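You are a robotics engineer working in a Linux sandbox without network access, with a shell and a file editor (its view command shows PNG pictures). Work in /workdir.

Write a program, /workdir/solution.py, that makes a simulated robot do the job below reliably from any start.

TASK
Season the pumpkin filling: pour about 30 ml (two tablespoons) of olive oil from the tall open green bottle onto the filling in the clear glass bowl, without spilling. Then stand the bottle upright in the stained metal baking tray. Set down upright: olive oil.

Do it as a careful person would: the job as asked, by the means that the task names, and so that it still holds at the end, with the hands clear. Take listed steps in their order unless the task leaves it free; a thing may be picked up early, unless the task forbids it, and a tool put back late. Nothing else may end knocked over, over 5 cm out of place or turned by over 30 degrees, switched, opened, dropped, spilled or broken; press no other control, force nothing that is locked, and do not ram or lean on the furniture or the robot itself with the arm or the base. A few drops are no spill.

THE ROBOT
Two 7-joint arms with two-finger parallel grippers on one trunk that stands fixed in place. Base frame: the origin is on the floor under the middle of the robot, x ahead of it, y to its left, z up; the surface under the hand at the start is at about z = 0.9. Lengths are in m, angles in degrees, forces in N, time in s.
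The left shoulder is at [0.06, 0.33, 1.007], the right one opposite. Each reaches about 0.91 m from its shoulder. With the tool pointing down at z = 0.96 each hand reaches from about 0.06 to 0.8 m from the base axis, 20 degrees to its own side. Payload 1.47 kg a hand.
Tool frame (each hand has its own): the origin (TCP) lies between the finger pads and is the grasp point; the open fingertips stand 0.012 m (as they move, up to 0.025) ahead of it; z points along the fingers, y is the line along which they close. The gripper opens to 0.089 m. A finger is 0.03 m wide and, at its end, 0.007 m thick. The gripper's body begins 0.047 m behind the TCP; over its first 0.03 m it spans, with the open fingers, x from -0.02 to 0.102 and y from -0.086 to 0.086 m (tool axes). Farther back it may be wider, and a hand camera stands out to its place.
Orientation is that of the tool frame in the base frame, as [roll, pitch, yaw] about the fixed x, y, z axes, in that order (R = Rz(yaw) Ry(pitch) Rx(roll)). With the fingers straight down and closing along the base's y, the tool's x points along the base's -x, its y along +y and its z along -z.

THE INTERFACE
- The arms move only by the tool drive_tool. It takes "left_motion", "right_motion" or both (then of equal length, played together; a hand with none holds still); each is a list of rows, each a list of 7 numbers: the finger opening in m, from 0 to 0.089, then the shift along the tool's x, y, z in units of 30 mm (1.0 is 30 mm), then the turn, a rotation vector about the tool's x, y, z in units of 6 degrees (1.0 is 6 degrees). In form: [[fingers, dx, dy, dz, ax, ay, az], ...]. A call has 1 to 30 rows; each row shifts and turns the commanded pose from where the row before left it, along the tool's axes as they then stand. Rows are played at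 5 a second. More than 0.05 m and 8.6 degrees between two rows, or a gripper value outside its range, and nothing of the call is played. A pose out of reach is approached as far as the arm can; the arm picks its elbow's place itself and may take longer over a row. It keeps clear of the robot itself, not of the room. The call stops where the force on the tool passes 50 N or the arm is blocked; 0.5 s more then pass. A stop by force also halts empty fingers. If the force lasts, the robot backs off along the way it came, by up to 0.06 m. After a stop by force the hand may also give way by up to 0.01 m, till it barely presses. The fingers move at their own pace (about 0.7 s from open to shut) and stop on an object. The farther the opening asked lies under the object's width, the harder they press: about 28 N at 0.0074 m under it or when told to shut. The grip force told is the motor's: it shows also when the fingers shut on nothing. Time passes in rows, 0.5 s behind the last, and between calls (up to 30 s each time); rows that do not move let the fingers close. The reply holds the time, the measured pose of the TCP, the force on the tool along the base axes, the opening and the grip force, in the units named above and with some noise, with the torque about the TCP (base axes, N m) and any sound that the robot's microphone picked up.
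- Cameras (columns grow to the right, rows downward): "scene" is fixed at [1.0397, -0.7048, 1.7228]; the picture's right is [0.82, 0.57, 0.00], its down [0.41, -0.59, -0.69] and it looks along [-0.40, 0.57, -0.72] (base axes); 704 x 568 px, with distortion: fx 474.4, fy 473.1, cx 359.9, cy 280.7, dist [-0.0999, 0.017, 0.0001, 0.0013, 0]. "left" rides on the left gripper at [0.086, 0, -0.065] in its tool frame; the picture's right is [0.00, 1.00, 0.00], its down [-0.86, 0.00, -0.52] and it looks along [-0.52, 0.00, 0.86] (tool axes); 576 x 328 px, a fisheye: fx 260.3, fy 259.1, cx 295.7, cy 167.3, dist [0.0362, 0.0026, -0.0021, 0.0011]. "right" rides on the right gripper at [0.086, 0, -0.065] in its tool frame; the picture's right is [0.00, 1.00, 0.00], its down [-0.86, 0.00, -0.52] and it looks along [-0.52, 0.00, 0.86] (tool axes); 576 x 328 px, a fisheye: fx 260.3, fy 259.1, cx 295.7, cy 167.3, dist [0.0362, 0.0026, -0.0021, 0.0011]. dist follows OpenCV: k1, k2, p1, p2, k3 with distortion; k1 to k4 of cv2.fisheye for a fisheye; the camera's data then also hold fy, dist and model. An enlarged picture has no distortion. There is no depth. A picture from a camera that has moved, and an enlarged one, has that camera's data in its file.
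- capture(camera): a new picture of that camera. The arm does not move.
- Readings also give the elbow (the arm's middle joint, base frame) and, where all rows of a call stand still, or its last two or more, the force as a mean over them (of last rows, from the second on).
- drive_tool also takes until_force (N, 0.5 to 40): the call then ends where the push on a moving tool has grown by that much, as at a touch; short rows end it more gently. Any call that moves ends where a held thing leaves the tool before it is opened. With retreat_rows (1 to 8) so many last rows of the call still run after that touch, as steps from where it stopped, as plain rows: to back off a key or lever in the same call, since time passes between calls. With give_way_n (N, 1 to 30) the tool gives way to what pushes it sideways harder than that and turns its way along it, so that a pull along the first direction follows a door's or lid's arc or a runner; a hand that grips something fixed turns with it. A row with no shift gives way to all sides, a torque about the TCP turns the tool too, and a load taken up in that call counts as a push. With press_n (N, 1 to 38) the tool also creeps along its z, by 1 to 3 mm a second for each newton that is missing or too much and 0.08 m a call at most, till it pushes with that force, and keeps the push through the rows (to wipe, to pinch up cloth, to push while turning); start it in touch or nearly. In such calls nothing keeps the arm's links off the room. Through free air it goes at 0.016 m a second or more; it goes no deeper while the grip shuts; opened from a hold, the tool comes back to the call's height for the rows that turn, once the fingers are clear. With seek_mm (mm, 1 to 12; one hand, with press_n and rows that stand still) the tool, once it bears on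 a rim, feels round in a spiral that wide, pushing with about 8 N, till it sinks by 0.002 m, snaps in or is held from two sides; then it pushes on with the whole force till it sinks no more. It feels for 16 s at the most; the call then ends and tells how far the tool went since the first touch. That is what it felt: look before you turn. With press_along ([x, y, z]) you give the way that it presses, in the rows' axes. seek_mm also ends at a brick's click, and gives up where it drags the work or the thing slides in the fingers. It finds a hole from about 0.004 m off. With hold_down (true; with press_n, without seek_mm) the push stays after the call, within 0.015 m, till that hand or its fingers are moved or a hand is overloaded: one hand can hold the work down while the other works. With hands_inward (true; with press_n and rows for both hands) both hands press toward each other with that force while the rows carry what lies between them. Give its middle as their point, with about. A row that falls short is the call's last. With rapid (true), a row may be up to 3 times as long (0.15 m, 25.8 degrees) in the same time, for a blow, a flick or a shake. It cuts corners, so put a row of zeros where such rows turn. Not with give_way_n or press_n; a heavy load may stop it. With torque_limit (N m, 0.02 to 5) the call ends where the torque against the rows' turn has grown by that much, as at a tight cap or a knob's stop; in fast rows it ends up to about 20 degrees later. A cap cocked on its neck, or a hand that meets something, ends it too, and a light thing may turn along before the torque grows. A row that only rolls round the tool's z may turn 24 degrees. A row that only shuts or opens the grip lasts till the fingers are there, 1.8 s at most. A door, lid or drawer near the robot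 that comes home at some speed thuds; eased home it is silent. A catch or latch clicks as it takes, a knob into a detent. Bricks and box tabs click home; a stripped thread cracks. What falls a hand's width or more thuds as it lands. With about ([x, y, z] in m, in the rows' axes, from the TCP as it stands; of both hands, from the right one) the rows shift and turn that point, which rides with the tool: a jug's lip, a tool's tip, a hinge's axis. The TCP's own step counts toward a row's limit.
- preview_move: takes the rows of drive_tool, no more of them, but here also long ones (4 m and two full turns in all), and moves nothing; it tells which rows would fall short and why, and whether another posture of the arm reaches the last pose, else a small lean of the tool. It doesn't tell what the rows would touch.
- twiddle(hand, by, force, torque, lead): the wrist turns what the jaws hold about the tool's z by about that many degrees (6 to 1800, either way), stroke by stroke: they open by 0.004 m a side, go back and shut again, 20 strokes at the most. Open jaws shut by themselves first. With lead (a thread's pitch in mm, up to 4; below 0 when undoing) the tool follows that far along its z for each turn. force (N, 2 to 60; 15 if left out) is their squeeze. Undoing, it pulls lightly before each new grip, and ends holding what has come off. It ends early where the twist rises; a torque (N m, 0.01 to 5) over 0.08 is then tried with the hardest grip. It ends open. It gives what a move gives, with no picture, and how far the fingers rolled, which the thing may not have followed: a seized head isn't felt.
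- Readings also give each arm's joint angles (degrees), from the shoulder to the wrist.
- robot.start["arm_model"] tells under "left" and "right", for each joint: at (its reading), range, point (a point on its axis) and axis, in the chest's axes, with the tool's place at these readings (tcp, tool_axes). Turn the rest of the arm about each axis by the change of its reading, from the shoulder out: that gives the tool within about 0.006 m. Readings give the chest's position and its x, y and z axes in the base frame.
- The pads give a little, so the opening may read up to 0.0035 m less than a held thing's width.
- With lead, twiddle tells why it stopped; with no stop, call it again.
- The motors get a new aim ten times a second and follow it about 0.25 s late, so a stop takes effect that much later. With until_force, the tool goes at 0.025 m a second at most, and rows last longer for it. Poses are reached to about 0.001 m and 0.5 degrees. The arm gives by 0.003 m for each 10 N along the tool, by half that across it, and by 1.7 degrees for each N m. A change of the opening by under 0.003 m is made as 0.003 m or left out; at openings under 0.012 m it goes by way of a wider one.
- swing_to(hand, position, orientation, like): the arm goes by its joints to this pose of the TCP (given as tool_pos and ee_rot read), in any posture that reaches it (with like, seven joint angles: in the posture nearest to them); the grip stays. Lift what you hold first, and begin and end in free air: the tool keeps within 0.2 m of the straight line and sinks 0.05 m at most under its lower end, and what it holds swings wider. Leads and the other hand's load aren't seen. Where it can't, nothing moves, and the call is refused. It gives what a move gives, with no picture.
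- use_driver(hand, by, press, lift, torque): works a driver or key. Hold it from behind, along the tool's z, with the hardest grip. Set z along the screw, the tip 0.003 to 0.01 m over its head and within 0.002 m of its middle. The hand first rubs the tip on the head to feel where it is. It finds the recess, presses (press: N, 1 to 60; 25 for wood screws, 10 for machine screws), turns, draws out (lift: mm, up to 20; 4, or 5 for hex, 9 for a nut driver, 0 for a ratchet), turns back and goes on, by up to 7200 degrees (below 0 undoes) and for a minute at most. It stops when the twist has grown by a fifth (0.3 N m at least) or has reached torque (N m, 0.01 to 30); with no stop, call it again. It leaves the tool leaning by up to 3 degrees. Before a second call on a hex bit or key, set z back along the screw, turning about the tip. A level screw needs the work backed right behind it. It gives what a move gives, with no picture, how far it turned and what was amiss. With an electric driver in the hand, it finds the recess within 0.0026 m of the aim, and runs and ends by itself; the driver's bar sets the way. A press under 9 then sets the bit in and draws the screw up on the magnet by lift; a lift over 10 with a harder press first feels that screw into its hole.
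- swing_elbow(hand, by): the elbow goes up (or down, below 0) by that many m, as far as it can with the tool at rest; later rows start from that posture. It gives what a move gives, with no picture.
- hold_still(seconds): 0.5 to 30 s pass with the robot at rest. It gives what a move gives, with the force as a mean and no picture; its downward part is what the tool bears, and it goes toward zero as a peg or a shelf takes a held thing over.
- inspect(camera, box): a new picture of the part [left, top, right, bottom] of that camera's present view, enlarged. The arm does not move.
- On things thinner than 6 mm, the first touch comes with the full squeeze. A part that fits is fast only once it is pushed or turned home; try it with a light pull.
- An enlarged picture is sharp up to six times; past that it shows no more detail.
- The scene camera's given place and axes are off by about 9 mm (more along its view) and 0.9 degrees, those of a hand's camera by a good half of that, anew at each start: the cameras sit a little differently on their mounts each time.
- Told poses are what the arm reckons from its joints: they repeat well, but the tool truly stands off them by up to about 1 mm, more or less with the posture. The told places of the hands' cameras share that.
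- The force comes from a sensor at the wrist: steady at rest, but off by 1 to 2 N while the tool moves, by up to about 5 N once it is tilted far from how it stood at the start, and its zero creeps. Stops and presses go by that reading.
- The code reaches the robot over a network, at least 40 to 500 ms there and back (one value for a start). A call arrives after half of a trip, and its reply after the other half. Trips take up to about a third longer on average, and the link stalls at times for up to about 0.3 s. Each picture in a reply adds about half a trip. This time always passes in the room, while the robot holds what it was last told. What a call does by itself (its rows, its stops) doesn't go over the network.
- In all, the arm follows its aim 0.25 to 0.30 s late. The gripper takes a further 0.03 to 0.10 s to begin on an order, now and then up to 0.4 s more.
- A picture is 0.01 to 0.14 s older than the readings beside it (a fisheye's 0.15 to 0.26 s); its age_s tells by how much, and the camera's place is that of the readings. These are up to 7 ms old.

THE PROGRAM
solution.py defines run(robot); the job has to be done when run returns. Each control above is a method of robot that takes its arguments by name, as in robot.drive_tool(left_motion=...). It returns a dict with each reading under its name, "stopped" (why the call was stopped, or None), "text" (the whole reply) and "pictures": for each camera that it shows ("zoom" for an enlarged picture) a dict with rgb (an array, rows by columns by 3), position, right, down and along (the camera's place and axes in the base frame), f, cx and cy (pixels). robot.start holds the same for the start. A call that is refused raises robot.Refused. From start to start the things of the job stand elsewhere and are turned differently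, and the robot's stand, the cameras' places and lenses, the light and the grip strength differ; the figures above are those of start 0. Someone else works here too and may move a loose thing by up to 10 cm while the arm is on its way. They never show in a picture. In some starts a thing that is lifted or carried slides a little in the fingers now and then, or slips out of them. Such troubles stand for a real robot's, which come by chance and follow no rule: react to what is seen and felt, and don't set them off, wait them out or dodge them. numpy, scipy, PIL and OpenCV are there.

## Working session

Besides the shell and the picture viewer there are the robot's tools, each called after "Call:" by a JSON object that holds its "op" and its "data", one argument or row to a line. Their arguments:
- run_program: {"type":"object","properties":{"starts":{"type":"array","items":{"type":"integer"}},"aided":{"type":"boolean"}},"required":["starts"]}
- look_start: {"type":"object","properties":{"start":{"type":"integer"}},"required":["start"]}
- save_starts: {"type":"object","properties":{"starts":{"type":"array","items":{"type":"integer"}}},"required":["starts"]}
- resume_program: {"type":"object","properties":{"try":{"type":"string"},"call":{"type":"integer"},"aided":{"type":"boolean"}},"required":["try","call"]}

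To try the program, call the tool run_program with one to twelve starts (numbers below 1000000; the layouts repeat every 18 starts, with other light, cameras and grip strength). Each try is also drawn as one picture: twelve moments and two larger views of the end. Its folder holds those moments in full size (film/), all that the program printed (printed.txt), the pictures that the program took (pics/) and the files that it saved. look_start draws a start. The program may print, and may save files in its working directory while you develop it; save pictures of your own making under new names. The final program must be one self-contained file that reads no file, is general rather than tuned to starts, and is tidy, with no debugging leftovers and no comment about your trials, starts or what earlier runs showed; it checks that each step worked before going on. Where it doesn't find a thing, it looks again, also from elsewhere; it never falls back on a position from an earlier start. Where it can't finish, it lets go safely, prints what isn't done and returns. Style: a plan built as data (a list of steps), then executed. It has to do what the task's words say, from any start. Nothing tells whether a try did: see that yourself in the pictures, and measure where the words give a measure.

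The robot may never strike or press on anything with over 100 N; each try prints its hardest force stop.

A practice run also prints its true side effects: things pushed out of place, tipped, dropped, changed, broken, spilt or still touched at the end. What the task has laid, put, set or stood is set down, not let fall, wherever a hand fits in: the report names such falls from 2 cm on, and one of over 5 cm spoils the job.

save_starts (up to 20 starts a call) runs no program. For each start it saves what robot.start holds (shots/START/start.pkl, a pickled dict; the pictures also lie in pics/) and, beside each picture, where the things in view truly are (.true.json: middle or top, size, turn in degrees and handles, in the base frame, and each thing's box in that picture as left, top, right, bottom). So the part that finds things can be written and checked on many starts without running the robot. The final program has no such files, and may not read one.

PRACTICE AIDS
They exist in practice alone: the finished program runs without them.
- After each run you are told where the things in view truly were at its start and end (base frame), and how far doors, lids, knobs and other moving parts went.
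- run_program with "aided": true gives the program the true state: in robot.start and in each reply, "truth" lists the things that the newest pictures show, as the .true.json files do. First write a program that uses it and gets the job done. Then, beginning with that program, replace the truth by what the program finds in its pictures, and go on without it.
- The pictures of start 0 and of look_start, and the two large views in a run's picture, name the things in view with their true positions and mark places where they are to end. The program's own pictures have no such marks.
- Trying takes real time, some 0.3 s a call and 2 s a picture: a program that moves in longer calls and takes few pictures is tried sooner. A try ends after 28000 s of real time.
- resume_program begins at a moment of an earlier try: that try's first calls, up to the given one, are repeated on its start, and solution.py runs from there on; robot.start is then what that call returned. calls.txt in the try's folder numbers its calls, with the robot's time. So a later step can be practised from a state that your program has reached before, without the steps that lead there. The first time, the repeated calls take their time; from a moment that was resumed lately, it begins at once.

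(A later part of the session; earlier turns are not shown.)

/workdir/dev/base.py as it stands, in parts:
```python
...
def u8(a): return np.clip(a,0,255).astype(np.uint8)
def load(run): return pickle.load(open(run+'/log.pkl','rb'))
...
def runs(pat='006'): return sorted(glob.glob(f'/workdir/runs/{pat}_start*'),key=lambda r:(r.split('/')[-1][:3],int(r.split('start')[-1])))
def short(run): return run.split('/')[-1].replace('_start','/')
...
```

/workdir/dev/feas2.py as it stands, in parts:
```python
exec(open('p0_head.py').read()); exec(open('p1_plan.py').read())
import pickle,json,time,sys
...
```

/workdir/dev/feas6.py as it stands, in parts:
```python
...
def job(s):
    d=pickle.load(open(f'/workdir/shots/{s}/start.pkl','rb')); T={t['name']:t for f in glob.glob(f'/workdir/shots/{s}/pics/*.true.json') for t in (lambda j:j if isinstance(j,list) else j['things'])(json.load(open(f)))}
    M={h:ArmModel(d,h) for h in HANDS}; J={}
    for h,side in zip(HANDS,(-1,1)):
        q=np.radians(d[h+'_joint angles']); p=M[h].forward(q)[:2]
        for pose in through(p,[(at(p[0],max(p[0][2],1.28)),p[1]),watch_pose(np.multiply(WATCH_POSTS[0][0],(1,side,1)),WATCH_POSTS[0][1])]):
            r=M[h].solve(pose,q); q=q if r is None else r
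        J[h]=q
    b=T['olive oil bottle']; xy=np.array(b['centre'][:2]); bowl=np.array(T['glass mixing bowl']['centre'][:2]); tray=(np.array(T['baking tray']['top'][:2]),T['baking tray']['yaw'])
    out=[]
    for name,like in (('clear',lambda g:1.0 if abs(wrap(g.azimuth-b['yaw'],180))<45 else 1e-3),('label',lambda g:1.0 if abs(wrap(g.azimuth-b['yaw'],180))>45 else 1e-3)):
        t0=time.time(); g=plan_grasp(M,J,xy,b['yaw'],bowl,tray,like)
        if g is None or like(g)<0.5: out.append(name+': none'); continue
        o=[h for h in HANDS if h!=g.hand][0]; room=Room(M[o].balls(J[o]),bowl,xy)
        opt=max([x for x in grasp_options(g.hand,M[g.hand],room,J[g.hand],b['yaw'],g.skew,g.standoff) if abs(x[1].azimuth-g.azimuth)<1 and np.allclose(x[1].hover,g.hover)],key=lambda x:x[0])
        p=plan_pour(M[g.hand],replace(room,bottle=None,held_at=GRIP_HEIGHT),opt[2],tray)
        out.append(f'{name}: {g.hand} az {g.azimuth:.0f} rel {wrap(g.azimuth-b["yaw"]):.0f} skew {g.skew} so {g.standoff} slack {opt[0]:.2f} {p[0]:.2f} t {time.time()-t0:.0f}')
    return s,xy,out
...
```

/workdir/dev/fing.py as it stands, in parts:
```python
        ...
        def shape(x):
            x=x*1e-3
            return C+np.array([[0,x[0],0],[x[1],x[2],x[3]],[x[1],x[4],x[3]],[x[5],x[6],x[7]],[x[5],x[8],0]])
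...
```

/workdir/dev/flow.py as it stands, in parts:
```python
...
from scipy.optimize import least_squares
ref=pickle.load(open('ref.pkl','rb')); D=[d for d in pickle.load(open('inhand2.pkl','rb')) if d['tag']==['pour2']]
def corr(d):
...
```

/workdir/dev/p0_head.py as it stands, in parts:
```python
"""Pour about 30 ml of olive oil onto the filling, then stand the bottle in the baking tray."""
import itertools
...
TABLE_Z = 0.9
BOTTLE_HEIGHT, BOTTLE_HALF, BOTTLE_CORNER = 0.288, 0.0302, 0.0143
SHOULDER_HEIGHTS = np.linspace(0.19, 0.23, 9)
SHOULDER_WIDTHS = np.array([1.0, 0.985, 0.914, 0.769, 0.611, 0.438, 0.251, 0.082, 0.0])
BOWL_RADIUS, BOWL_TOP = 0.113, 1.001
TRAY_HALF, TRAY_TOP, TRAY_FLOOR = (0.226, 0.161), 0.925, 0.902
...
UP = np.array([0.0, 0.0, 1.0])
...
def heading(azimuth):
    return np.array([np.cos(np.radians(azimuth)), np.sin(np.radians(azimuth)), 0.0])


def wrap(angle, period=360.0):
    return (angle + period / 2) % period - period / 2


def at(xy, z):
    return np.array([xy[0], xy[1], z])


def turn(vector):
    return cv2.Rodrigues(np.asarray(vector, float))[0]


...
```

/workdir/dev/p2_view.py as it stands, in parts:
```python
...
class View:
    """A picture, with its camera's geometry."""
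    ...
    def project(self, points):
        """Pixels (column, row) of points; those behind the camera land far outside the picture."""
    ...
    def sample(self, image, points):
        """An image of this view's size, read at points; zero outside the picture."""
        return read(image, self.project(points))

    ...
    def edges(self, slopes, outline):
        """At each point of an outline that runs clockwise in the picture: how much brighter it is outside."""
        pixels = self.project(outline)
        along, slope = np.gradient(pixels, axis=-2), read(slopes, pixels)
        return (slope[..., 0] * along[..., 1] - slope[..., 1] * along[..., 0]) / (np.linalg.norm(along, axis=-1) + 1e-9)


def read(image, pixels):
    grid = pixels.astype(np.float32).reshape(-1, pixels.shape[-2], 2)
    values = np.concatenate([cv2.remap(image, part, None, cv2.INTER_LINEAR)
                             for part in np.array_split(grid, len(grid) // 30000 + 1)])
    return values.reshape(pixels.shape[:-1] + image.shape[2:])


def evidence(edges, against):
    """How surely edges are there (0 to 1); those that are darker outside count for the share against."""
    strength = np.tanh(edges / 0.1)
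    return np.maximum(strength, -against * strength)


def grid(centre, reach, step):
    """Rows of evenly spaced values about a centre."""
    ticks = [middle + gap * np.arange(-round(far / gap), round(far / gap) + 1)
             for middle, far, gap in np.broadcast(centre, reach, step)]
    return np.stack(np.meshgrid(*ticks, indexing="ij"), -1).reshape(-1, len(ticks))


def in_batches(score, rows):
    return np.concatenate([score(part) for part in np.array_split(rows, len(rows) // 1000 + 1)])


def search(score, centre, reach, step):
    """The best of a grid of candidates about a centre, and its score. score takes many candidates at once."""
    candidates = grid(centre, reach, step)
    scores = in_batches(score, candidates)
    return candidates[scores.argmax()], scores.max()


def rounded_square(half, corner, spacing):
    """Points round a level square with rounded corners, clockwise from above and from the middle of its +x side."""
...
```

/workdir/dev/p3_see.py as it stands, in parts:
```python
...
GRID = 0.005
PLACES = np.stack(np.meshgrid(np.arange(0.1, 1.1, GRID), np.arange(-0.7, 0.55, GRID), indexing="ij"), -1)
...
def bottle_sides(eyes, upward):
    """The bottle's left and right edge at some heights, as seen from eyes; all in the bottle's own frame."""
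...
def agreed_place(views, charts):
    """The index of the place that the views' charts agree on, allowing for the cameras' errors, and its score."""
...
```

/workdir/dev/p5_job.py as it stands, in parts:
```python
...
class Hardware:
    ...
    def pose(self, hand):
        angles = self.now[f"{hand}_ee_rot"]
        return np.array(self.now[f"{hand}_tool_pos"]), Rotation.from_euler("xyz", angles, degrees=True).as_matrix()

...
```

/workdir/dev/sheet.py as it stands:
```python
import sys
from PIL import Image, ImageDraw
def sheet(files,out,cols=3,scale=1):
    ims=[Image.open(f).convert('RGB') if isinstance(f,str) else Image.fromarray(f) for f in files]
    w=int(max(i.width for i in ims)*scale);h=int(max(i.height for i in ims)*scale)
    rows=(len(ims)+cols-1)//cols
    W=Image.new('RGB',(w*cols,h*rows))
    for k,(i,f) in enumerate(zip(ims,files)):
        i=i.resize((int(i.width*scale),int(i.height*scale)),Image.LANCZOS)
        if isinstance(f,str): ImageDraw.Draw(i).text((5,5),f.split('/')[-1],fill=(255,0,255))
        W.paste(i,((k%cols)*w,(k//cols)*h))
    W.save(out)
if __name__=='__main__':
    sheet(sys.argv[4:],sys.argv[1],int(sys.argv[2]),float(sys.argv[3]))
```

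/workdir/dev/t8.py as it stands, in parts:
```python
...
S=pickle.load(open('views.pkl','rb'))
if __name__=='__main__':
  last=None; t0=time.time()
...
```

View /tmp/a.png

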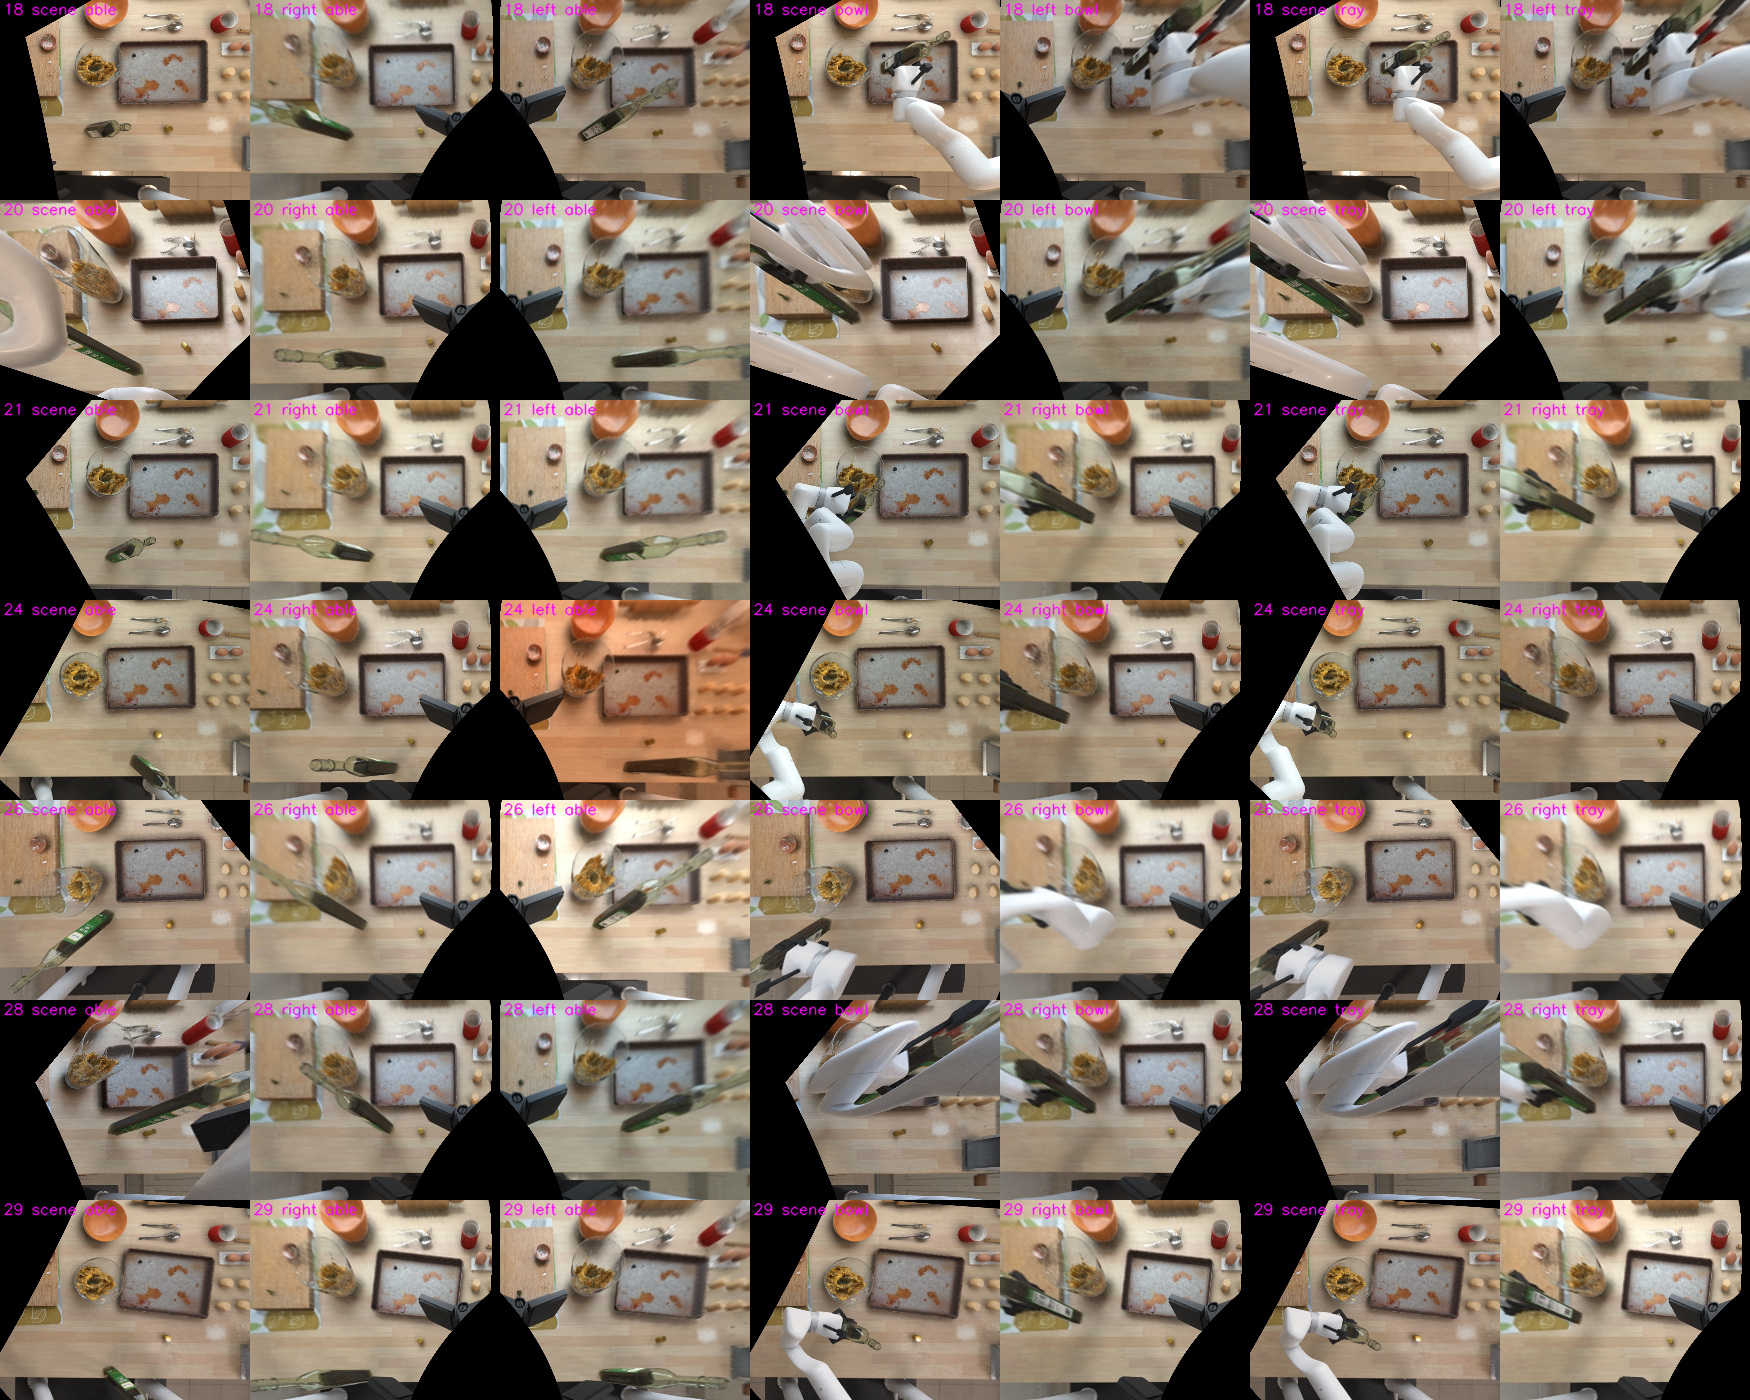

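```bash
cd /workdir/dev; sed -i '/^DEBUG=\[\]/d' p3_see.py; cat >> p3_see.py <<'E'


def top_view(view, height):
    """The logarithm of the colours over PLACES at a height, less their usual value; zero where the picture ends."""
    colours = view.sample(view.rgb, np.dstack([PLACES, np.full(PLACES.shape[:2], height)]))
    shown = cv2.erode(np.uint8(colours.sum(2) > 6), np.ones((3, 3))) > 0
    logs = np.log(colours + 8)
    return (logs - np.median(logs[shown], axis=0)) * shown[..., None] if shown.any() else 0 * logs


def filling_chart(view):
    """How much each of PLACES looks like the middle of a heap of rough, yellow filling."""
    red, green, blue = np.moveaxis(top_view(view, FILLING_Z), 2, 0)
    yellow = np.clip((green - blue) / 0.5, 0, 1) * np.clip(1 + (red - green) / 0.1, 0, 1) * np.clip(2 - (red - green) / 0.25, 0, 1)
    rough = np.clip(cv2.GaussianBlur(np.abs(green - cv2.GaussianBlur(green, (0, 0), 1.5)), (0, 0), 1.5) / 0.06, 0, 1)
    disc = np.float32(np.linalg.norm(grid([0, 0], 0.07, GRID), axis=1).reshape(29, 29) < 0.07)
    return cv2.filter2D(np.float32(yellow * rough), -1, disc / disc.sum(), borderType=cv2.BORDER_CONSTANT)


def rim_chart(view, places):
    """How well a view shows the glass bowl's rim round each of some places."""
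    ring = np.array([heading(-angle) for angle in range(0, 360, 5)])
    slopes = view.slopes(0.8)

    def score(rows):
        centres = np.column_stack([rows, np.full(len(rows), BOWL_TOP - 0.002)])[:, None]
        outer, inner = (view.edges(slopes, centres + radius * ring) for radius in (BOWL_RADIUS + O['d'], BOWL_RADIUS - 0.003-O['d']))
        return np.tanh(np.abs(outer - inner) / O['c']).mean(1)

    return in_batches(score, places.reshape(-1, 2)).reshape(places.shape[:2])


def tray_templates(yaw):
    """What the tray looks like from above: weights for the brightness (a dark rim) and for the blueness (a grey floor)."""
    offsets = grid([0, 0], 0.31, GRID) @ turn(UP * np.radians(yaw))[:2, :2]
    inside = (np.array(TRAY_HALF) - np.abs(offsets)).min(1).reshape(125, 125)
    rim, floor, table = (inside > 0) & (inside < 0.02), (inside > 0.035) & (inside < 0.06), (inside > -0.03) & (inside < -0.01)
    return [np.float32(weights) for weights in ((floor + table) / (floor + table).sum() - rim / rim.sum(), floor / floor.sum() - table / table.sum())]


def find_tray(views):
    """The tray's middle and the way its long side runs, or None."""
    layers = []
    for view in views:
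        red, green, blue = np.moveaxis(top_view(view, TRAY_TOP - 0.005), 2, 0)
        layers.append([np.clip(green - cv2.GaussianBlur(green, (0, 0), 5), -0.3, 0.3) / 0.6, np.clip((blue - red) / 0.3, 0, 1)])
    best = (0.0, None)
    for yaw in range(0, 180, 3):
        charts = [sum(share * cv2.filter2D(np.float32(layer), -1, template, borderType=cv2.BORDER_CONSTANT)
                      for share, layer, template in zip((0.7, 0.3), pair, tray_templates(yaw))) for pair in layers]
        index, score = agreed_place(views, charts)
        if score > best[0]:
            best = (score, (PLACES[index], yaw))
    DEBUG.append(best[0])
    return best[1]
DEBUG=[]; FILLING_Z=0.945; O=dict(d=0.001,c=0.1)
E
cat > t11.py <<'E'
exec(open('t8.py').read().replace("if __name__=='__main__':","if 0:"))
for run in sorted({s['run'] for s in S}):
    ss=[s for s in S if s['run']==run and s['kind']=='capture' and s['tag']!='line_up']; T=ss[0]['T']
    bowl=np.array(T['glass mixing bowl']['centre'][:2]); o=[]
    for s in ss[:5]:
        v=View(s['pic']); c=filling_chart(v); k=np.unravel_index(c.argmax(),c.shape); far=c[np.linalg.norm(PLACES-bowl,axis=2)>0.12].max(); e=(PLACES[k]-bowl)*1000
        P=grid(bowl,0.04,0.002).reshape(41,41,2); r=rim_chart(v,P); j=np.unravel_index(r.argmax(),r.shape); f=(P[j]-bowl)*1000; sec=r[np.linalg.norm(P-P[j],axis=2)>0.012].max()
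        o.append(f"{s['cam'][0]} {e[0]:.0f},{e[1]:.0f}({c.max():.2f}/{far:.2f}) {f[0]:.0f},{f[1]:.0f}({r.max():.2f}/{sec:.2f}) |")
    print(run[4:],*o)
t0=time.time()
for run in sorted({s['run'] for s in S}):
    ss=[s for s in S if s['run']==run and s['kind']=='capture' and s['tag']!='line_up']; T=ss[0]['T']; t=T['baking tray']; o=[]
    for g in (ss[:3],ss[5:7],ss[5:6],ss[6:7],ss[-2:]):
        r=find_tray([View(s['pic']) for s in g]); e=(r[0]-t['top'][:2])*1000
        o.append(f"{e[0]:.0f},{e[1]:.0f},{wrap(r[1]-t['yaw'],180):.0f}({DEBUG[-1]:.2f})")
    print(run[4:],*o)
print(time.time()-t0)
E
python t11.py
```

```text
18 s -8,-22(0.79/0.33) 6,-22(0.55/0.39) | r -3,23(0.51/0.21) -6,-6(0.23/0.23) | l -8,-7(0.66/0.18) -8,8(0.51/0.45) | s -8,-22(0.80/0.33) 6,-22(0.55/0.39) | l -8,-7(0.67/0.19) -10,8(0.52/0.47) |
19 s -17,-11(0.75/0.37) -14,-2(0.52/0.44) | r 43,9(0.49/0.24) 22,10(0.23/0.21) | l 38,-16(0.77/0.35) 14,-6(0.36/0.34) | s -17,-11(0.72/0.34) -18,-12(0.53/0.48) | l 38,-16(0.77/0.35) 8,-4(0.38/0.34) |
20 s -27,3(0.55/0.34) -2,18(0.36/0.35) | r -7,23(0.62/0.36) -14,-4(0.29/0.26) | l 3,-22(0.66/0.33) 8,-2(0.39/0.34) | s -237,148(0.52/0.52) -36,-28(0.24/0.20) | l 3,-22(0.68/0.31) 8,-2(0.37/0.35) |
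21 s -13,-37(0.79/0.39) -2,-28(0.69/0.45) | r -8,13(0.56/0.31) -4,-8(0.26/0.25) | l 2,-22(0.69/0.26) 10,-12(0.42/0.37) | s -3,-22(0.67/0.36) -2,-28(0.58/0.42) | r -8,8(0.56/0.23) -12,-14(0.27/0.26) |
23 s -23,-17(0.75/0.27) -10,-6(0.56/0.49) | r -3,28(0.56/0.28) -4,-4(0.26/0.25) | l 7,-17(0.71/0.28) 14,-10(0.47/0.39) | s -23,-17(0.75/0.30) -12,2(0.54/0.41) | l 12,18(0.45/0.30) 14,-8(0.50/0.43) |
24 s 7,-7(0.84/0.38) 14,-8(0.60/0.42) | r 2,28(0.62/0.36) -2,-6(0.31/0.28) | l -3,-7(0.72/0.22) 2,-2(0.44/0.37) | s 12,-7(0.83/0.22) 14,-6(0.61/0.42) | r 2,28(0.59/0.27) 6,-4(0.30/0.30) |
25 s 15,32(0.82/0.41) -2,10(0.46/0.41) | r 25,32(0.72/0.33) -4,-12(0.26/0.26) | l 20,-3(0.83/0.27) 2,0(0.46/0.32) | s -150,197(0.44/0.44) -24,-12(0.41/0.40) | l 15,-3(0.82/0.26) 2,0(0.47/0.33) |
26 s -18,25(0.67/0.30) -8,24(0.42/0.38) | r 32,0(0.49/0.19) -40,-8(0.22/0.21) | l 22,-20(0.80/0.32) 6,-2(0.40/0.31) | s -18,25(0.67/0.32) -8,24(0.41/0.37) | r 32,0(0.50/0.19) -4,0(0.27/0.26) |
28 s 2,-17(0.63/0.25) 6,10(0.60/0.54) | r 2,8(0.52/0.28) -28,-24(0.27/0.26) | l 12,-22(0.65/0.24) 18,-12(0.39/0.32) | s 307,-242(0.25/0.25) 2,14(0.36/0.30) | r 2,18(0.54/0.25) -8,-12(0.31/0.27) |
29 s -18,-17(0.86/0.47) -4,-16(0.53/0.41) | r 2,33(0.61/0.35) -2,0(0.30/0.29) | l 2,-12(0.72/0.22) 10,0(0.49/0.43) | s -18,-17(0.86/0.34) -4,-16(0.53/0.40) | r 2,33(0.58/0.27) 8,6(0.31/0.30) |
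30 s -2,-2(0.85/0.33) 10,-6(0.47/0.38) | r 3,28(0.60/0.29) 0,-8(0.28/0.25) | l -2,-2(0.70/0.24) 2,6(0.54/0.45) | s -2,-2(0.85/0.33) 10,-6(0.47/0.38) | l -7,8(0.69/0.24) 2,8(0.50/0.41) |
18 -14,10,2(0.48) -9,5,-1(0.29) 1,-15,-1(0.40) -19,20,-1(0.25) -9,5,-1(0.29)
19 -11,-9,-1(0.48) -11,-4,-1(0.38) -16,-14,-1(0.55) 14,11,5(0.29) -11,-4,-1(0.38)
20 -14,0,2(0.53) -14,0,-1(0.46) -24,-5,-1(0.60) -4,5,2(0.34) -14,0,-1(0.46)
21 -14,-10,-1(0.52) -19,-15,-1(0.56) -19,-20,-1(0.59) -19,-10,-1(0.53) -19,-15,-1(0.56)
23 -14,5,-1(0.46) -14,10,2(0.34) -24,15,2(0.42) -4,-5,5(0.30) -14,10,2(0.34)
24 -4,5,2(0.51) 1,0,2(0.54) 16,0,2(0.58) -9,0,2(0.56) 1,0,2(0.54)
25 -14,5,-1(0.53) -14,10,-1(0.36) -9,-5,-1(0.38) -14,15,2(0.36) -14,10,-1(0.36)
26 -4,5,2(0.48) -4,5,2(0.53) 1,10,2(0.57) -14,-5,-1(0.53) -4,5,2(0.53)
28 -4,5,-1(0.39) -9,-5,2(0.31) 56,180,26(0.26) -9,-5,2(0.54) -9,-5,2(0.31)
29 -5,-1,1(0.52) -10,-1,1(0.55) -10,-6,1(0.55) -10,4,1(0.55) -10,-1,1(0.55)
30 -4,10,-1(0.45) -4,15,-1(0.34) 11,5,-1(0.46) -19,30,2(0.29) -4,15,-1(0.34)
44.26503920555115
```

```bash
cd /workdir/dev; cat > t12.py <<'E'
exec(open('t8.py').read().replace("if __name__=='__main__':","if 0:"))
D=pickle.load(open('inhand2.pkl','rb')); V=[]
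for run in sorted({s['run'] for s in S}):
    ss=[s for s in S if s['run']==run and s['kind']=='capture' and s['tag']!='line_up']; bowl=np.array(ss[0]['T']['glass mixing bowl']['centre'][:2])
    for s in ss[:3]: V.append((s['cam'],View(s['pic']),bowl))
    d=[d for d in D if d['run']==run and d['tag']==['pour2']][0]; v=View(d['pic']); v.eye=v.eye+d['pose'][1]@d['off']; V.append(('held',v,bowl))
ring=np.array([heading(-a) for a in range(0,360,4)])
def chart(v,P,mode,blur,c,R,z,w):
    sl=v.slopes(blur); C=np.column_stack([P,np.full(len(P),z)])[:,None]
    px=v.project(C+R*ring); al=np.gradient(px,axis=-2); n=np.stack([al[...,1],-al[...,0]],-1); n/=np.linalg.norm(n,axis=-1,keepdims=True)+1e-9
    ins=((px>0)&(px<v.size)).all(-1)
    a,b=read(sl,px+w*n),read(sl,px-w*n); t=n[...,::-1]*[1,-1]
    if mode=='ridge': e=np.abs(((a-b)*n).sum(-1))
    elif mode=='bright': e=np.maximum(((b-a)*n).sum(-1),0)
    elif mode=='dark': e=np.maximum(((a-b)*n).sum(-1),0)
    elif mode=='mag': e=np.abs((a*n).sum(-1))+np.abs((b*n).sum(-1))
    elif mode=='dir': e=np.maximum(np.abs((a*n).sum(-1))+np.abs((b*n).sum(-1))-np.abs((a*t).sum(-1))-np.abs((b*t).sum(-1)),0)
    elif mode=='rdir': e=np.maximum(np.abs(((a-b)*n).sum(-1))-np.abs((a*t).sum(-1))-np.abs((b*t).sum(-1)),0)
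    return (np.tanh(e/c)*ins).sum(1)/np.maximum(ins.sum(1),30)
def ev(p):
    res={}
    for cam,v,bowl in V:
        P=grid(bowl,0.04,0.002); r=chart(v,P,*p); j=r.argmax(); sec=r[np.linalg.norm(P-P[j],axis=1)>0.014].max()
        res.setdefault(cam,[]).append([np.linalg.norm(P[j]-bowl)*1000,r[j],(r[j]-r.mean())/r.std(),r[j]-sec])
    return p,[f"{k[0]} e{np.median(np.array(x)[:,0]):.0f}/{np.max(np.array(x)[:,0]):.0f} s{np.mean(np.array(x)[:,1]):.2f} z{np.min(np.array(x)[:,2]):.1f} m{np.mean(np.array(x)[:,3]):.2f} |" for k,x in res.items()]
if __name__=='__main__':
    import multiprocessing as mp
    with mp.Pool(2) as Pl:
        for r in Pl.imap(ev,eval(sys.argv[1])): print(r[0],*r[1])
E
OMP_NUM_THREADS=1 python t12.py "list(itertools.product(('ridge','bright','dark','mag','dir','rdir'),(0.7,),(0.04,),(0.111,),(0.999,),(1.0,)))"
```

```text
('ridge', 0.7, 0.04, 0.111, 0.999, 1.0) s e16/26 s0.77 z3.4 m0.13 | r e13/40 s0.62 z2.0 m0.01 | l e11/22 s0.76 z2.8 m0.08 | h e7/43 s0.78 z2.9 m0.11 |
('bright', 0.7, 0.04, 0.111, 0.999, 1.0) s e16/32 s0.55 z3.6 m0.14 | r e26/55 s0.40 z2.7 m0.03 | l e8/14 s0.52 z3.0 m0.09 | h e6/18 s0.58 z3.7 m0.13 |
('dark', 0.7, 0.04, 0.111, 0.999, 1.0) s e16/34 s0.52 z4.2 m0.14 | r e10/36 s0.41 z2.7 m0.03 | l e7/27 s0.46 z2.7 m0.03 | h e6/16 s0.58 z4.7 m0.13 |
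('mag', 0.7, 0.04, 0.111, 0.999, 1.0) s e15/26 s0.88 z3.3 m0.12 | r e13/47 s0.79 z1.5 m0.01 | l e10/22 s0.86 z2.1 m0.04 | h e8/43 s0.87 z2.2 m0.06 |
('dir', 0.7, 0.04, 0.111, 0.999, 1.0) s e17/26 s0.74 z3.9 m0.22 | r e10/57 s0.47 z1.8 m0.03 | l e8/21 s0.59 z2.7 m0.08 | h e6/8 s0.73 z3.4 m0.15 |
('rdir', 0.7, 0.04, 0.111, 0.999, 1.0) s e16/26 s0.59 z4.1 m0.21 | r e10/57 s0.31 z2.9 m0.02 | l e9/21 s0.46 z3.6 m0.11 | h e6/8 s0.63 z4.4 m0.22 |
```

```bash
cd /workdir/dev; OMP_NUM_THREADS=1 python t12.py "list(itertools.product(('rdir',),(0.7,),(0.04,),(0.109,0.111,0.113),(0.997,1.0,1.003),(1.0,)))+[('rdir',0.9,0.04,0.112,1.0,1.3),('rdir',0.6,0.03,0.112,1.0,0.8),('rdir',0.7,0.08,0.112,1.0,1.0)]"
```

```text
('rdir', 0.7, 0.04, 0.109, 0.997, 1.0) s e21/27 s0.55 z3.7 m0.16 | r e9/18 s0.31 z2.8 m0.02 | l e14/24 s0.41 z3.4 m0.06 | h e12/18 s0.60 z4.3 m0.19 |
('rdir', 0.7, 0.04, 0.109, 1.0, 1.0) s e18/25 s0.56 z4.0 m0.17 | r e8/15 s0.32 z2.8 m0.04 | l e10/20 s0.42 z3.6 m0.07 | h e7/9 s0.62 z4.4 m0.20 |
('rdir', 0.7, 0.04, 0.109, 1.003, 1.0) s e15/25 s0.57 z4.2 m0.20 | r e7/21 s0.31 z3.0 m0.03 | l e9/18 s0.44 z3.6 m0.09 | h e4/7 s0.62 z4.4 m0.21 |
('rdir', 0.7, 0.04, 0.111, 0.997, 1.0) s e18/28 s0.60 z4.2 m0.21 | r e11/29 s0.31 z2.8 m0.03 | l e11/25 s0.44 z3.5 m0.10 | h e10/17 s0.62 z4.4 m0.22 |
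('rdir', 0.7, 0.04, 0.111, 1.0, 1.0) s e17/26 s0.59 z4.0 m0.22 | r e13/57 s0.31 z2.8 m0.02 | l e8/19 s0.46 z3.8 m0.11 | h e6/7 s0.63 z4.4 m0.22 |
('rdir', 0.7, 0.04, 0.111, 1.003, 1.0) s e17/24 s0.59 z4.2 m0.22 | r e12/29 s0.30 z2.9 m0.02 | l e6/17 s0.46 z3.9 m0.12 | h e4/10 s0.63 z4.7 m0.22 |
('rdir', 0.7, 0.04, 0.113, 0.997, 1.0) s e16/32 s0.59 z4.2 m0.22 | r e9/47 s0.30 z2.7 m0.02 | l e10/23 s0.46 z3.8 m0.11 | h e9/16 s0.64 z4.6 m0.24 |
('rdir', 0.7, 0.04, 0.113, 1.0, 1.0) s e15/27 s0.58 z4.0 m0.21 | r e11/39 s0.30 z2.7 m0.02 | l e8/17 s0.45 z3.6 m0.10 | h e4/11 s0.61 z4.5 m0.19 |
('rdir', 0.7, 0.04, 0.113, 1.003, 1.0) s e16/23 s0.57 z3.8 m0.19 | r e12/41 s0.30 z3.0 m0.02 | l e6/22 s0.44 z3.5 m0.08 | h e6/8 s0.62 z4.6 m0.21 |
('rdir', 0.9, 0.04, 0.112, 1.0, 1.3) s e14/27 s0.60 z3.6 m0.17 | r e16/57 s0.34 z2.8 m0.02 | l e7/21 s0.46 z3.1 m0.08 | h e4/12 s0.65 z4.4 m0.20 |
('rdir', 0.6, 0.03, 0.112, 1.0, 0.8) s e15/27 s0.62 z4.4 m0.23 | r e6/20 s0.30 z2.9 m0.02 | l e8/19 s0.48 z4.2 m0.13 | h e4/12 s0.67 z5.0 m0.26 |
('rdir', 0.7, 0.08, 0.112, 1.0, 1.0) s e16/26 s0.44 z4.2 m0.18 | r e4/57 s0.20 z3.2 m0.02 | l e9/19 s0.33 z4.0 m0.09 | h e4/12 s0.50 z5.1 m0.21 |
```

```bash
cd /workdir/dev; python - <<'E'
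s=open('p3_see.py').read()
a=s.index('def rim_chart'); b=s.index('def tray_templates')
s=s[:a]+'''def fit_rim(view, guess):
    """The middle of the glass bowl's rim, a thin line in the picture, near a guess; and how much it stands out."""
    slopes, places = view.slopes(0.6), grid(guess, 0.05, 0.002)
    ring = BOWL_RADIUS * np.array([heading(angle) for angle in range(0, 360, 4)]) + BOWL_TOP * UP

    def score(rows):
        pixels = view.project(np.pad(rows, ((0, 0), (0, 1)))[:, None] + ring)
        along = np.gradient(pixels, axis=1)
        along /= np.linalg.norm(along, axis=2, keepdims=True) + 1e-9
        across = along[..., ::-1] * [1, -1]
        outer, inner = read(slopes, pixels + 0.8 * across), read(slopes, pixels - 0.8 * across)
        ridge = np.abs(((outer - inner) * across).sum(2)) - np.abs((outer * along).sum(2)) - np.abs((inner * along).sum(2))
        shown = ((pixels > 0) & (pixels < view.size)).all(2)
        return np.tanh(np.maximum(ridge, 0) / 0.04).sum(1) / np.maximum(shown.sum(1), 30)

    scores = in_batches(score, places)
    return places[scores.argmax()], scores.max() - scores[np.linalg.norm(places - places[scores.argmax()], axis=1) > 0.02].max(), (scores.max()-scores.mean())/(scores.std()+1e-6)


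'''+s[b:]
s=s.replace("; O=dict(d=0.001,c=0.1)","")
open('p3_see.py','w').write(s)
s=open('p0_head.py').read()
s=s.replace("BOWL_RADIUS, BOWL_TOP = 0.113, 1.001","BOWL_RADIUS, BOWL_TOP, FILLING_Z = 0.112, 1.001, 0.945")
open('p0_head.py','w').write(s)
E
cat > t13.py <<'E'
exec(open('t12.py').read().split("ring=np.array")[0])
rng=np.random.default_rng(0)
for cam in ('scene','right','left','held'):
    T=[];F=[]
    for c,v,bowl in V:
        if c!=cam: continue
        r=fit_rim(v,bowl+rng.normal(0,0.015,2)); T.append((round(np.linalg.norm(r[0]-bowl)*1000),round(float(r[1]),2),round(float(r[2]),1)))
        for k in range(4):
            F.append(fit_rim(v,bowl+0.095*heading(rng.uniform(0,360))[:2])[1:])
    print(cam,T,'\n  false',np.percentile(F,[50,90,100],axis=0).T.round(2).tolist())
E
python t13.py
```

```text
scene [(18, 0.4, 7.8), (16, 0.26, 5.4), (14, 0.19, 5.0), (24, 0.4, 7.1), (11, 0.26, 6.6), (16, 0.4, 7.7), (6, 0.17, 6.0), (27, 0.16, 5.9), (14, 0.22, 6.2), (13, 0.47, 8.8), (15, 0.23, 5.5)] 
  false [[0.01, 0.05, 0.36], [3.95, 4.64, 12.48]]
right [(5, 0.02, 3.7), (3, 0.03, 3.6), (13, 0.06, 4.7), (21, 0.02, 3.3), (4, 0.04, 4.2), (5, 0.02, 3.7), (4, 0.05, 4.1), (42, 0.01, 3.1), (20, 0.04, 3.7), (16, 0.04, 4.1), (6, 0.01, 2.9)] 
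  false [[0.02, 0.04, 0.06], [3.41, 4.05, 4.9]]
left [(14, 0.17, 5.3), (8, 0.12, 5.3), (6, 0.06, 4.6), (10, 0.13, 5.2), (10, 0.18, 5.5), (2, 0.2, 5.4), (1, 0.2, 7.0), (5, 0.12, 6.1), (18, 0.12, 4.9), (6, 0.2, 5.2), (9, 0.2, 5.6)] 
  false [[0.02, 0.04, 0.08], [3.87, 4.72, 7.08]]
held [(4, 0.21, 7.6), (8, 0.15, 6.0), (5, 0.3, 7.5), (2, 0.29, 7.6), (2, 0.41, 7.1), (3, 0.22, 7.0), (3, 0.2, 6.6), (2, 0.28, 5.6), (3, 0.29, 7.1), (4, 0.2, 6.6), (4, 0.34, 6.6)] 
  false [[0.03, 0.05, 0.1], [4.43, 5.31, 6.05]]
```

```bash
cd /workdir/dev; cat > force.py <<'E'
exec(open('base.py').read())
R=pickle.load(open('flow.pkl','rb')); X=[];Y=[];W=[]
for r in runs('006'):
    L=load(r); hs=[l for l in L if l[0]=='hold_still']
    if not hs: continue
    h=hs[0][6]; F=[(l[1][-1][:4],l[4]['time'],l[3][h+'_mean force'][2]) for l in hs]
    p=[f for f in F if f[0]=='pour']; rows=R[R[:,0]==int(short(r)[4:])]
    k=max(i for i,f in enumerate(F) if f[0]=='grip'); w=F[k][2]-F[k+1][2]; W.append((rows[0,1],w))
    print(short(r),'L',rows[0,1].round(),'w',round(w,2),[(round(d,1),round(b[2]-a[2],2),round(b[1]-a[1])) for d,a,b in zip(rows[:,3].tolist(),p,p[1:])])
    X+=list(rows[:,3]); Y+=[b[2]-a[2] for a,b in zip(p,p[1:])]
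X,Y=np.array(X),np.array(Y); k=X@Y/(X@X); print(k,k/9.81e-3/0.915,np.std(Y-k*X),np.std(Y-k*X)/np.sqrt(X@X)/k)
W=np.array(W); c=np.polyfit(W[:,0],W[:,1],1); print(c,c[0]/9.81e-3/0.915,np.std(np.polyval(c,W[:,0])-W[:,1]))
E
python force.py
```

```text
006/18 L 157.0 w 7.21 [(3.7, -0.02, 13), (6.2, 0.21, 12), (11.8, 0.52, 11)]
006/19 L 150.0 w 7.31 [(3.5, 0.43, 14), (8.7, 0.12, 13), (15.8, 0.06, 13)]
006/20 L 174.0 w 7.44 [(0.3, 0.73, 13), (0.9, -0.46, 12), (1.9, 0.22, 12)]
006/21 L 134.0 w 6.46 [(5.5, 0.41, 13), (7.5, -0.1, 12), (11.5, 0.35, 12)]
006/23 L 158.0 w 7.1 [(2.9, 0.02, 13), (6.5, 0.32, 12), (7.7, 0.08, 12)]
006/24 L 177.0 w 8.1 [(1.6, 0.07, 12), (4.4, 0.07, 12), (10.9, 0.24, 12)]
006/25 L 169.0 w 7.49 [(-0.2, 0.04, 12), (4.3, -0.01, 11), (6.2, 0.16, 11)]
006/26 L 168.0 w 7.5 [(-0.2, 0.09, 13), (2.7, 0.14, 12), (7.2, 0.18, 13)]
006/28 L 173.0 w 7.45 [(0.0, -0.14, 13), (1.2, 0.11, 12), (5.8, 0.36, 12)]
006/29 L 164.0 w 7.2 [(1.3, -0.12, 12), (5.5, 0.22, 12), (8.5, 0.13, 12)]
006/30 L 139.0 w 6.89 [(3.5, 0.01, 13), (5.2, 0.29, 12), (11.5, 0.13, 12)]
0.022667471465779722 2.5252999856040423 0.21010361141677017 0.24503366003537622
[0.02504844 3.27175116] 2.7905554116499847 0.19063567458283567
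```

```bash
cd /workdir/dev; python - <<'E'
s=open('p3_see.py').read()
a=s.index("    scores = in_batches(score, places)\n    return places[scores.argmax()], scores.max() - "); b=s.index('def tray_templates')
s=s[:a]+'''    scores = in_batches(score, places)
    middle = places[scores.argmax()]
    return middle, scores.max() - scores[np.linalg.norm(places - middle, axis=1) > 0.02].max()


def find_bowl(views, known=None):
    """The middle of the bowl, found by its filling and then by its rim; or None."""
    index, heap = agreed_place(views, [filling_chart(view) for view in views])
    best = (0.0, PLACES[index] if heap > 0.45 else None)
    for guess in [PLACES[index]] + ([] if known is None else [known]):
        rims = [(*fit_rim(view, guess), np.linalg.norm(at(guess, BOWL_TOP) - view.eye)) for view in views]
        weights = np.array([(clearness > 0.1) * clearness / distance ** 3 for _, clearness, distance in rims])
        if weights.sum() > best[0]:
            best = (weights.sum(), np.average([rim[0] for rim in rims], axis=0, weights=weights))
    return best[1]


'''+s[b:]
a=s.index('def tray_templates')
s=s[:a]+'''def tray_templates(yaw):
    """Weights for the brightness (a dark rim) and the blueness (a grey floor) of the tray seen from above."""
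    offsets = grid([0, 0], 62 * GRID, GRID) @ turn(UP * np.radians(yaw))[:2, :2]
    inside = (np.array(TRAY_HALF) - np.abs(offsets)).min(1).reshape(125, 125)
    table, rim, floor = (np.float32((inside > low) & (inside < low + 0.02)) for low in (-0.03, 0.0, 0.04))
    table, rim, floor = table / table.sum(), rim / rim.sum(), floor / floor.sum()
    return 0.35 * (table + floor) - 0.7 * rim, 0.3 * (floor - table)


def find_tray(views):
    """The tray's middle and the way its long side runs, or None."""
    layers = []
    for view in views:
        red, green, blue = np.moveaxis(top_view(view, TRAY_TOP), 2, 0)
        lighter = green - cv2.GaussianBlur(green, (0, 0), 5)
        layers.append(np.float32([np.clip(lighter / 0.6, -0.5, 0.5), np.clip((blue - red) / 0.3, 0, 1)]))
    best = (0.22, None)
    for yaw in range(0, 180, 4):
        templates = tray_templates(yaw)
        charts = [sum(cv2.filter2D(layer, -1, template, borderType=cv2.BORDER_CONSTANT)
                      for layer, template in zip(pair, templates)) for pair in layers]
        index, score = agreed_place(views, charts)
        if score > best[0]:
            best = (score, (PLACES[index], yaw))
    DEBUG.append(best[0])
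    return best[1]
DEBUG=[]
'''
open('p3_see.py','w').write(s)
E
cat > p4_gauge.py <<'E'


# ---------------------------------------------------------------- the bottle in the hand

LEVELS = np.arange(0.08, 0.2, 0.00025)
OIL_RIM = rounded_square(0.0265, 0.012, 0.0013)
OIL_RIM = np.roll(OIL_RIM, len(OIL_RIM) // 4, axis=0)[:len(OIL_RIM) // 2]


def held_axes(pose):
    """The axes of a bottle that the hand holds, as rows: ahead, left and up."""
    return np.array([pose[1][:, 2], -pose[1][:, 1], pose[1][:, 0]])


def fit_shoulder(view, axes, expected, doubt):
    """Where the camera is in the held bottle's frame, and how well the bottle's outline shows there (0 to 1)."""
    eye, doubt = expected, np.array(doubt)
    for blur, reach, step in ((1.4, 2.5 * doubt, (0.0005, 0.0005, 0.001)), (1.0, 0.0008, (0.0002, 0.0002, 0.0001))):
        slopes = view.slopes(blur)

        def score(eyes):
            outlines = view.eye + (bottle_sides(eyes, np.arange(0.16, 0.26, 0.0015)) - eyes[:, None, None]) @ axes
            rows = view.project(outlines)[..., 1]
            weights = (rows > 2) * (rows < 0.8 * view.size[1]) * np.minimum(np.abs(np.gradient(rows, axis=2)), 8)
            shown = (evidence(view.edges(slopes, outlines), 0.7) * weights).sum((1, 2)) / (weights.sum((1, 2)) + 1)
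            return shown - 0.01 * (((eyes - expected) / doubt) ** 2).sum(1)

        eye, clearness = search(score, eye, reach, step)
    return eye, clearness


def level_scores(view, axes, eye):
    """How well the far half of the oil's edge shows at each of LEVELS, looking in through the bottle's wall."""
    entry = eye[2] + (LEVELS - eye[2]) * (eye[0] + BOTTLE_HALF) / (eye[0] - OIL_RIM[:, 0].max())
    seeming = LEVELS + SHOULDER_LENS * np.maximum(entry - SHOULDER_HEIGHTS[0], 0)
    outlines = OIL_RIM + seeming[:, None, None] * UP - eye
    weights = np.where(OIL_RIM[:, 0] > OIL_RIM[:, 0].max() - 0.0002, 0.5, 1.0)
    slopes = view.slopes(0.9)
    return np.max([evidence(view.edges(slopes, view.eye + (outlines + [0, aside, 0]) @ axes), 0.5) @ weights
                   for aside in np.linspace(-0.0012, 0.0012, 7)], axis=0) / weights.sum()


class Gauge:
    """Reads from the hand's own camera at what height the bottle is held, and where the oil may stand in it."""

    def __init__(self, view, pose):
        """view and pose are those with the bottle gripped, but still standing."""
        axes, self.first_held_at = held_axes(pose), pose[0][2] - TABLE_Z
        expected = axes @ (view.eye - at(pose[0], TABLE_Z))
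        self.first_eye, _ = fit_shoulder(view, axes, expected, (0.003, 0.0015, 0.0015))

    def read(self, view, pose):
        """(the height at which the bottle is held, the scores of LEVELS), or None if no bottle shows."""
        axes = held_axes(pose)
        eye, clearness = fit_shoulder(view, axes, self.first_eye + 0.015 * UP, (0.0007, 0.0007, 0.02))
        DEBUG.append((eye, clearness))
        if clearness < 0.5:
            return None
        return self.first_held_at + eye[2] - self.first_eye[2], level_scores(view, axes, eye)
SHOULDER_LENS=0.2
E
cat > t3.py <<'E'
exec(open('base.py').read())
D=pickle.load(open('inhand.pkl','rb')); ref=pickle.load(open('ref.pkl','rb'))
last=None; errs=[]; t0=time.time(); Sx=[]; F=[]; LE=[]
for d in D:
    v=View(d['pic']); v.eye=v.eye+d['pose'][1]@d['off']; held=0.144-d['rel'][0]
    if d['run']!=last or d['tag']==['grip_bottle']:
        dz=d['pose'][0][2]-held-0.9; TABLE_Z=0.9+dz; g=Gauge(v,d['pose']); F.append(g.first_eye-held_axes(d['pose'])@(v.eye-at(d['pose'][0],TABLE_Z)))
    h,c=g.read(v,d['pose']); errs.append((h-held)*1000); Sx.append(DEBUG[-1][1])
    if (d['run'],d['i']) in ref: LE.append((LEVELS[c.argmax()]-ref[d['run'],d['i']])*1000)
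    last=d['run']
print(np.abs(errs).mean().round(2),np.abs(errs).max().round(2),min(Sx),(time.time()-t0)/len(D),np.mean(F,0)*1000,np.std(F,0)*1000); print(np.round(LE,1))
E
python t3.py
cat > t11.py <<'E'
exec(open('t12.py').read().split("ring=np.array")[0])
H=[v for c,v,b in V if c=='held']; t0=time.time()
for run,hv in zip(sorted({s['run'] for s in S}),H):
    ss=[s for s in S if s['run']==run and s['kind']=='capture' and s['tag']!='line_up']; T=ss[0]['T']; t=T['baking tray']; o=[]
    bowl=np.array(T['glass mixing bowl']['centre'][:2]); vs=[View(s['pic']) for s in ss]
    for g,k in ((vs[:3],None),(vs[3:5],bowl+0.01),(vs[3:5]+[hv],bowl+0.01),(vs[3:5]+[hv],bowl+0.07)):
        r=find_bowl(g,k); o.append(None if r is None else ((r-bowl)*1000).round().tolist())
    for g in (vs[:3],vs[5:7]):
        r=find_tray(g); e=(r[0]-t['top'][:2])*1000
        o.append(f"{e[0]:.0f},{e[1]:.0f},{wrap(r[1]-t['yaw'],180):.0f}({DEBUG[-1]:.2f})")
    print(run[4:],*o)
print(time.time()-t0)
E
python t11.py
```

```text
18 [-4.0, -4.0] [-4.0, -4.0] [-3.0, -4.0] [-3.0, -4.0] -19,10,1(0.46) -14,10,1(0.29)
19 [-1.0, -4.0] [2.0, -5.0] [4.0, 5.0] [2.0, -3.0] -11,-4,1(0.48) -6,1,1(0.38)
20 [-7.0, 12.0] None [2.0, 3.0] [2.0, 3.0] -19,0,1(0.53) -24,0,1(0.46)
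21 [3.0, -17.0] [-4.0, -26.0] [-0.0, 1.0] [-0.0, 1.0] -19,-5,1(0.53) -19,-15,1(0.56)
23 [1.0, -2.0] [1.0, 0.0] [3.0, 1.0] [3.0, 1.0] -19,10,1(0.47) -19,20,1(0.36)
24 [5.0, -2.0] [16.0, -4.0] [0.0, -2.0] [0.0, -2.0] -9,10,1(0.49) -4,0,1(0.54)
25 [-1.0, 1.0] [0.0, 0.0] [0.0, -4.0] [0.0, -4.0] -19,5,1(0.52) -14,15,1(0.35)
26 [2.0, 6.0] [-6.0, 24.0] [-2.0, 0.0] [-2.0, 0.0] -9,5,1(0.48) -9,0,1(0.52)
28 [9.0, 1.0] [2.0, 13.0] [0.0, -3.0] [0.0, -3.0] -9,-5,1(0.40) -14,-5,1(0.31)
29 [1.0, -3.0] [-6.0, -12.0] [2.0, 2.0] [2.0, 2.0] -10,4,1(0.53) -10,-1,1(0.56)
30 [2.0, 4.0] [4.0, 5.0] [4.0, 1.0] [4.0, 1.0] -9,10,-1(0.41) -9,25,-1(0.32)
26.08942461013794Traceback (most recent call last):
  File "/workdir/dev/t3.py", line 8, in <module>
    h,c=g.read(v,d['pose']); errs.append((h-held)*1000); Sx.append(DEBUG[-1][1])
    ^^^
TypeError: cannot unpack non-iterable NoneType object
```

```bash
cd /workdir/dev; sed -i 's/    h,c=g.read(v,d\[.pose.\]);/    r=g.read(v,d["pose"])\n    if r is None: print("none",d["run"],d["i"],DEBUG[-1],g.first_eye); last=d["run"]; continue\n    h,c=r;/' t3.py; python t3.py | tail -22
```

```text
none 003/4 15 (array([-0.06786752,  0.00195771,  0.2437    ]), np.float64(0.48950590025142077)) [-0.06656752  0.00245771  0.2206    ]
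none 003/4 81 (array([-0.06706752,  0.00245771,  0.2498    ]), np.float64(0.4870737619573254)) [-0.06656752  0.00245771  0.2206    ]
none 006/20 18 (array([-0.0613119 , -0.00919732,  0.25      ]), np.float64(0.4165230494989038)) [-0.0606119  -0.00969732  0.204     ]
none 006/20 32 (array([-0.06043035, -0.0106911 ,  0.2523    ]), np.float64(0.41443893578676116)) [-0.06063035 -0.0096911   0.2035    ]
0.27 0.9 0.6040789210311817 0.4751602451453048 [ 0.91333333 -0.09333333 -0.18666667] [0.82289462 0.68455987 0.85546608]
[ 2.  -1.  -0.7 -0.7 -0.7 -0.2 -0.7 -0.7 -0.7 -1.  -0.5  2.8  0.3  0.3
  3.   3.5  1.  -0.5 -1.   1.5  1.8  1.8  3.5  0.  -0.7  1.   1.3  1.8
  2.8  0.  -0.2 -0.2 -0.2  0.8  0.3  0.3 -0.2  4.8  4.7  3.8  3.3  3.8
  3.8  0.8  0.8  0.8  1.5  2.8  3.  -0.2 -0.2 -1.5 -1.   0.5  1.8  0.8
  1.   0.5 -0.2  1.5  1.8  0.3  1.  -0.5 -0.5 -0.7  0.   0.  -0.7 -0.2
 -0.2  0.3  1.   0.5  0.5  1.3  0.3  1.3  2.   2.8  3.3  2.8  3.   3.
  3.3]
```

```bash
cd /workdir/dev; cat > v8.py <<'E'
exec(open('base.py').read())
D=pickle.load(open('inhand2.pkl','rb')); out=[]
for d in D:
    if (d['run'],d['i']) not in (('003/4',15),('006/20',18),('006/20',32)): continue
    v=View(d['pic']); e=d['eye']; e=np.array([e[2]+0.0015,-e[1],e[0]]); A=held_axes(d['pose'])
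    px=v.project(v.eye+(bottle_sides(e[None],np.arange(0.16,0.26,0.0015))-e)@A).reshape(-1,2); im=u8(v.rgb)
    for p in px: cv2.circle(im,tuple(np.round(p).astype(int).tolist()),1,(255,0,0),-1)
    out.append(im)
sheet(out,'/tmp/a.png',3,1)
E
python v8.py
```

```text
(no output)
```

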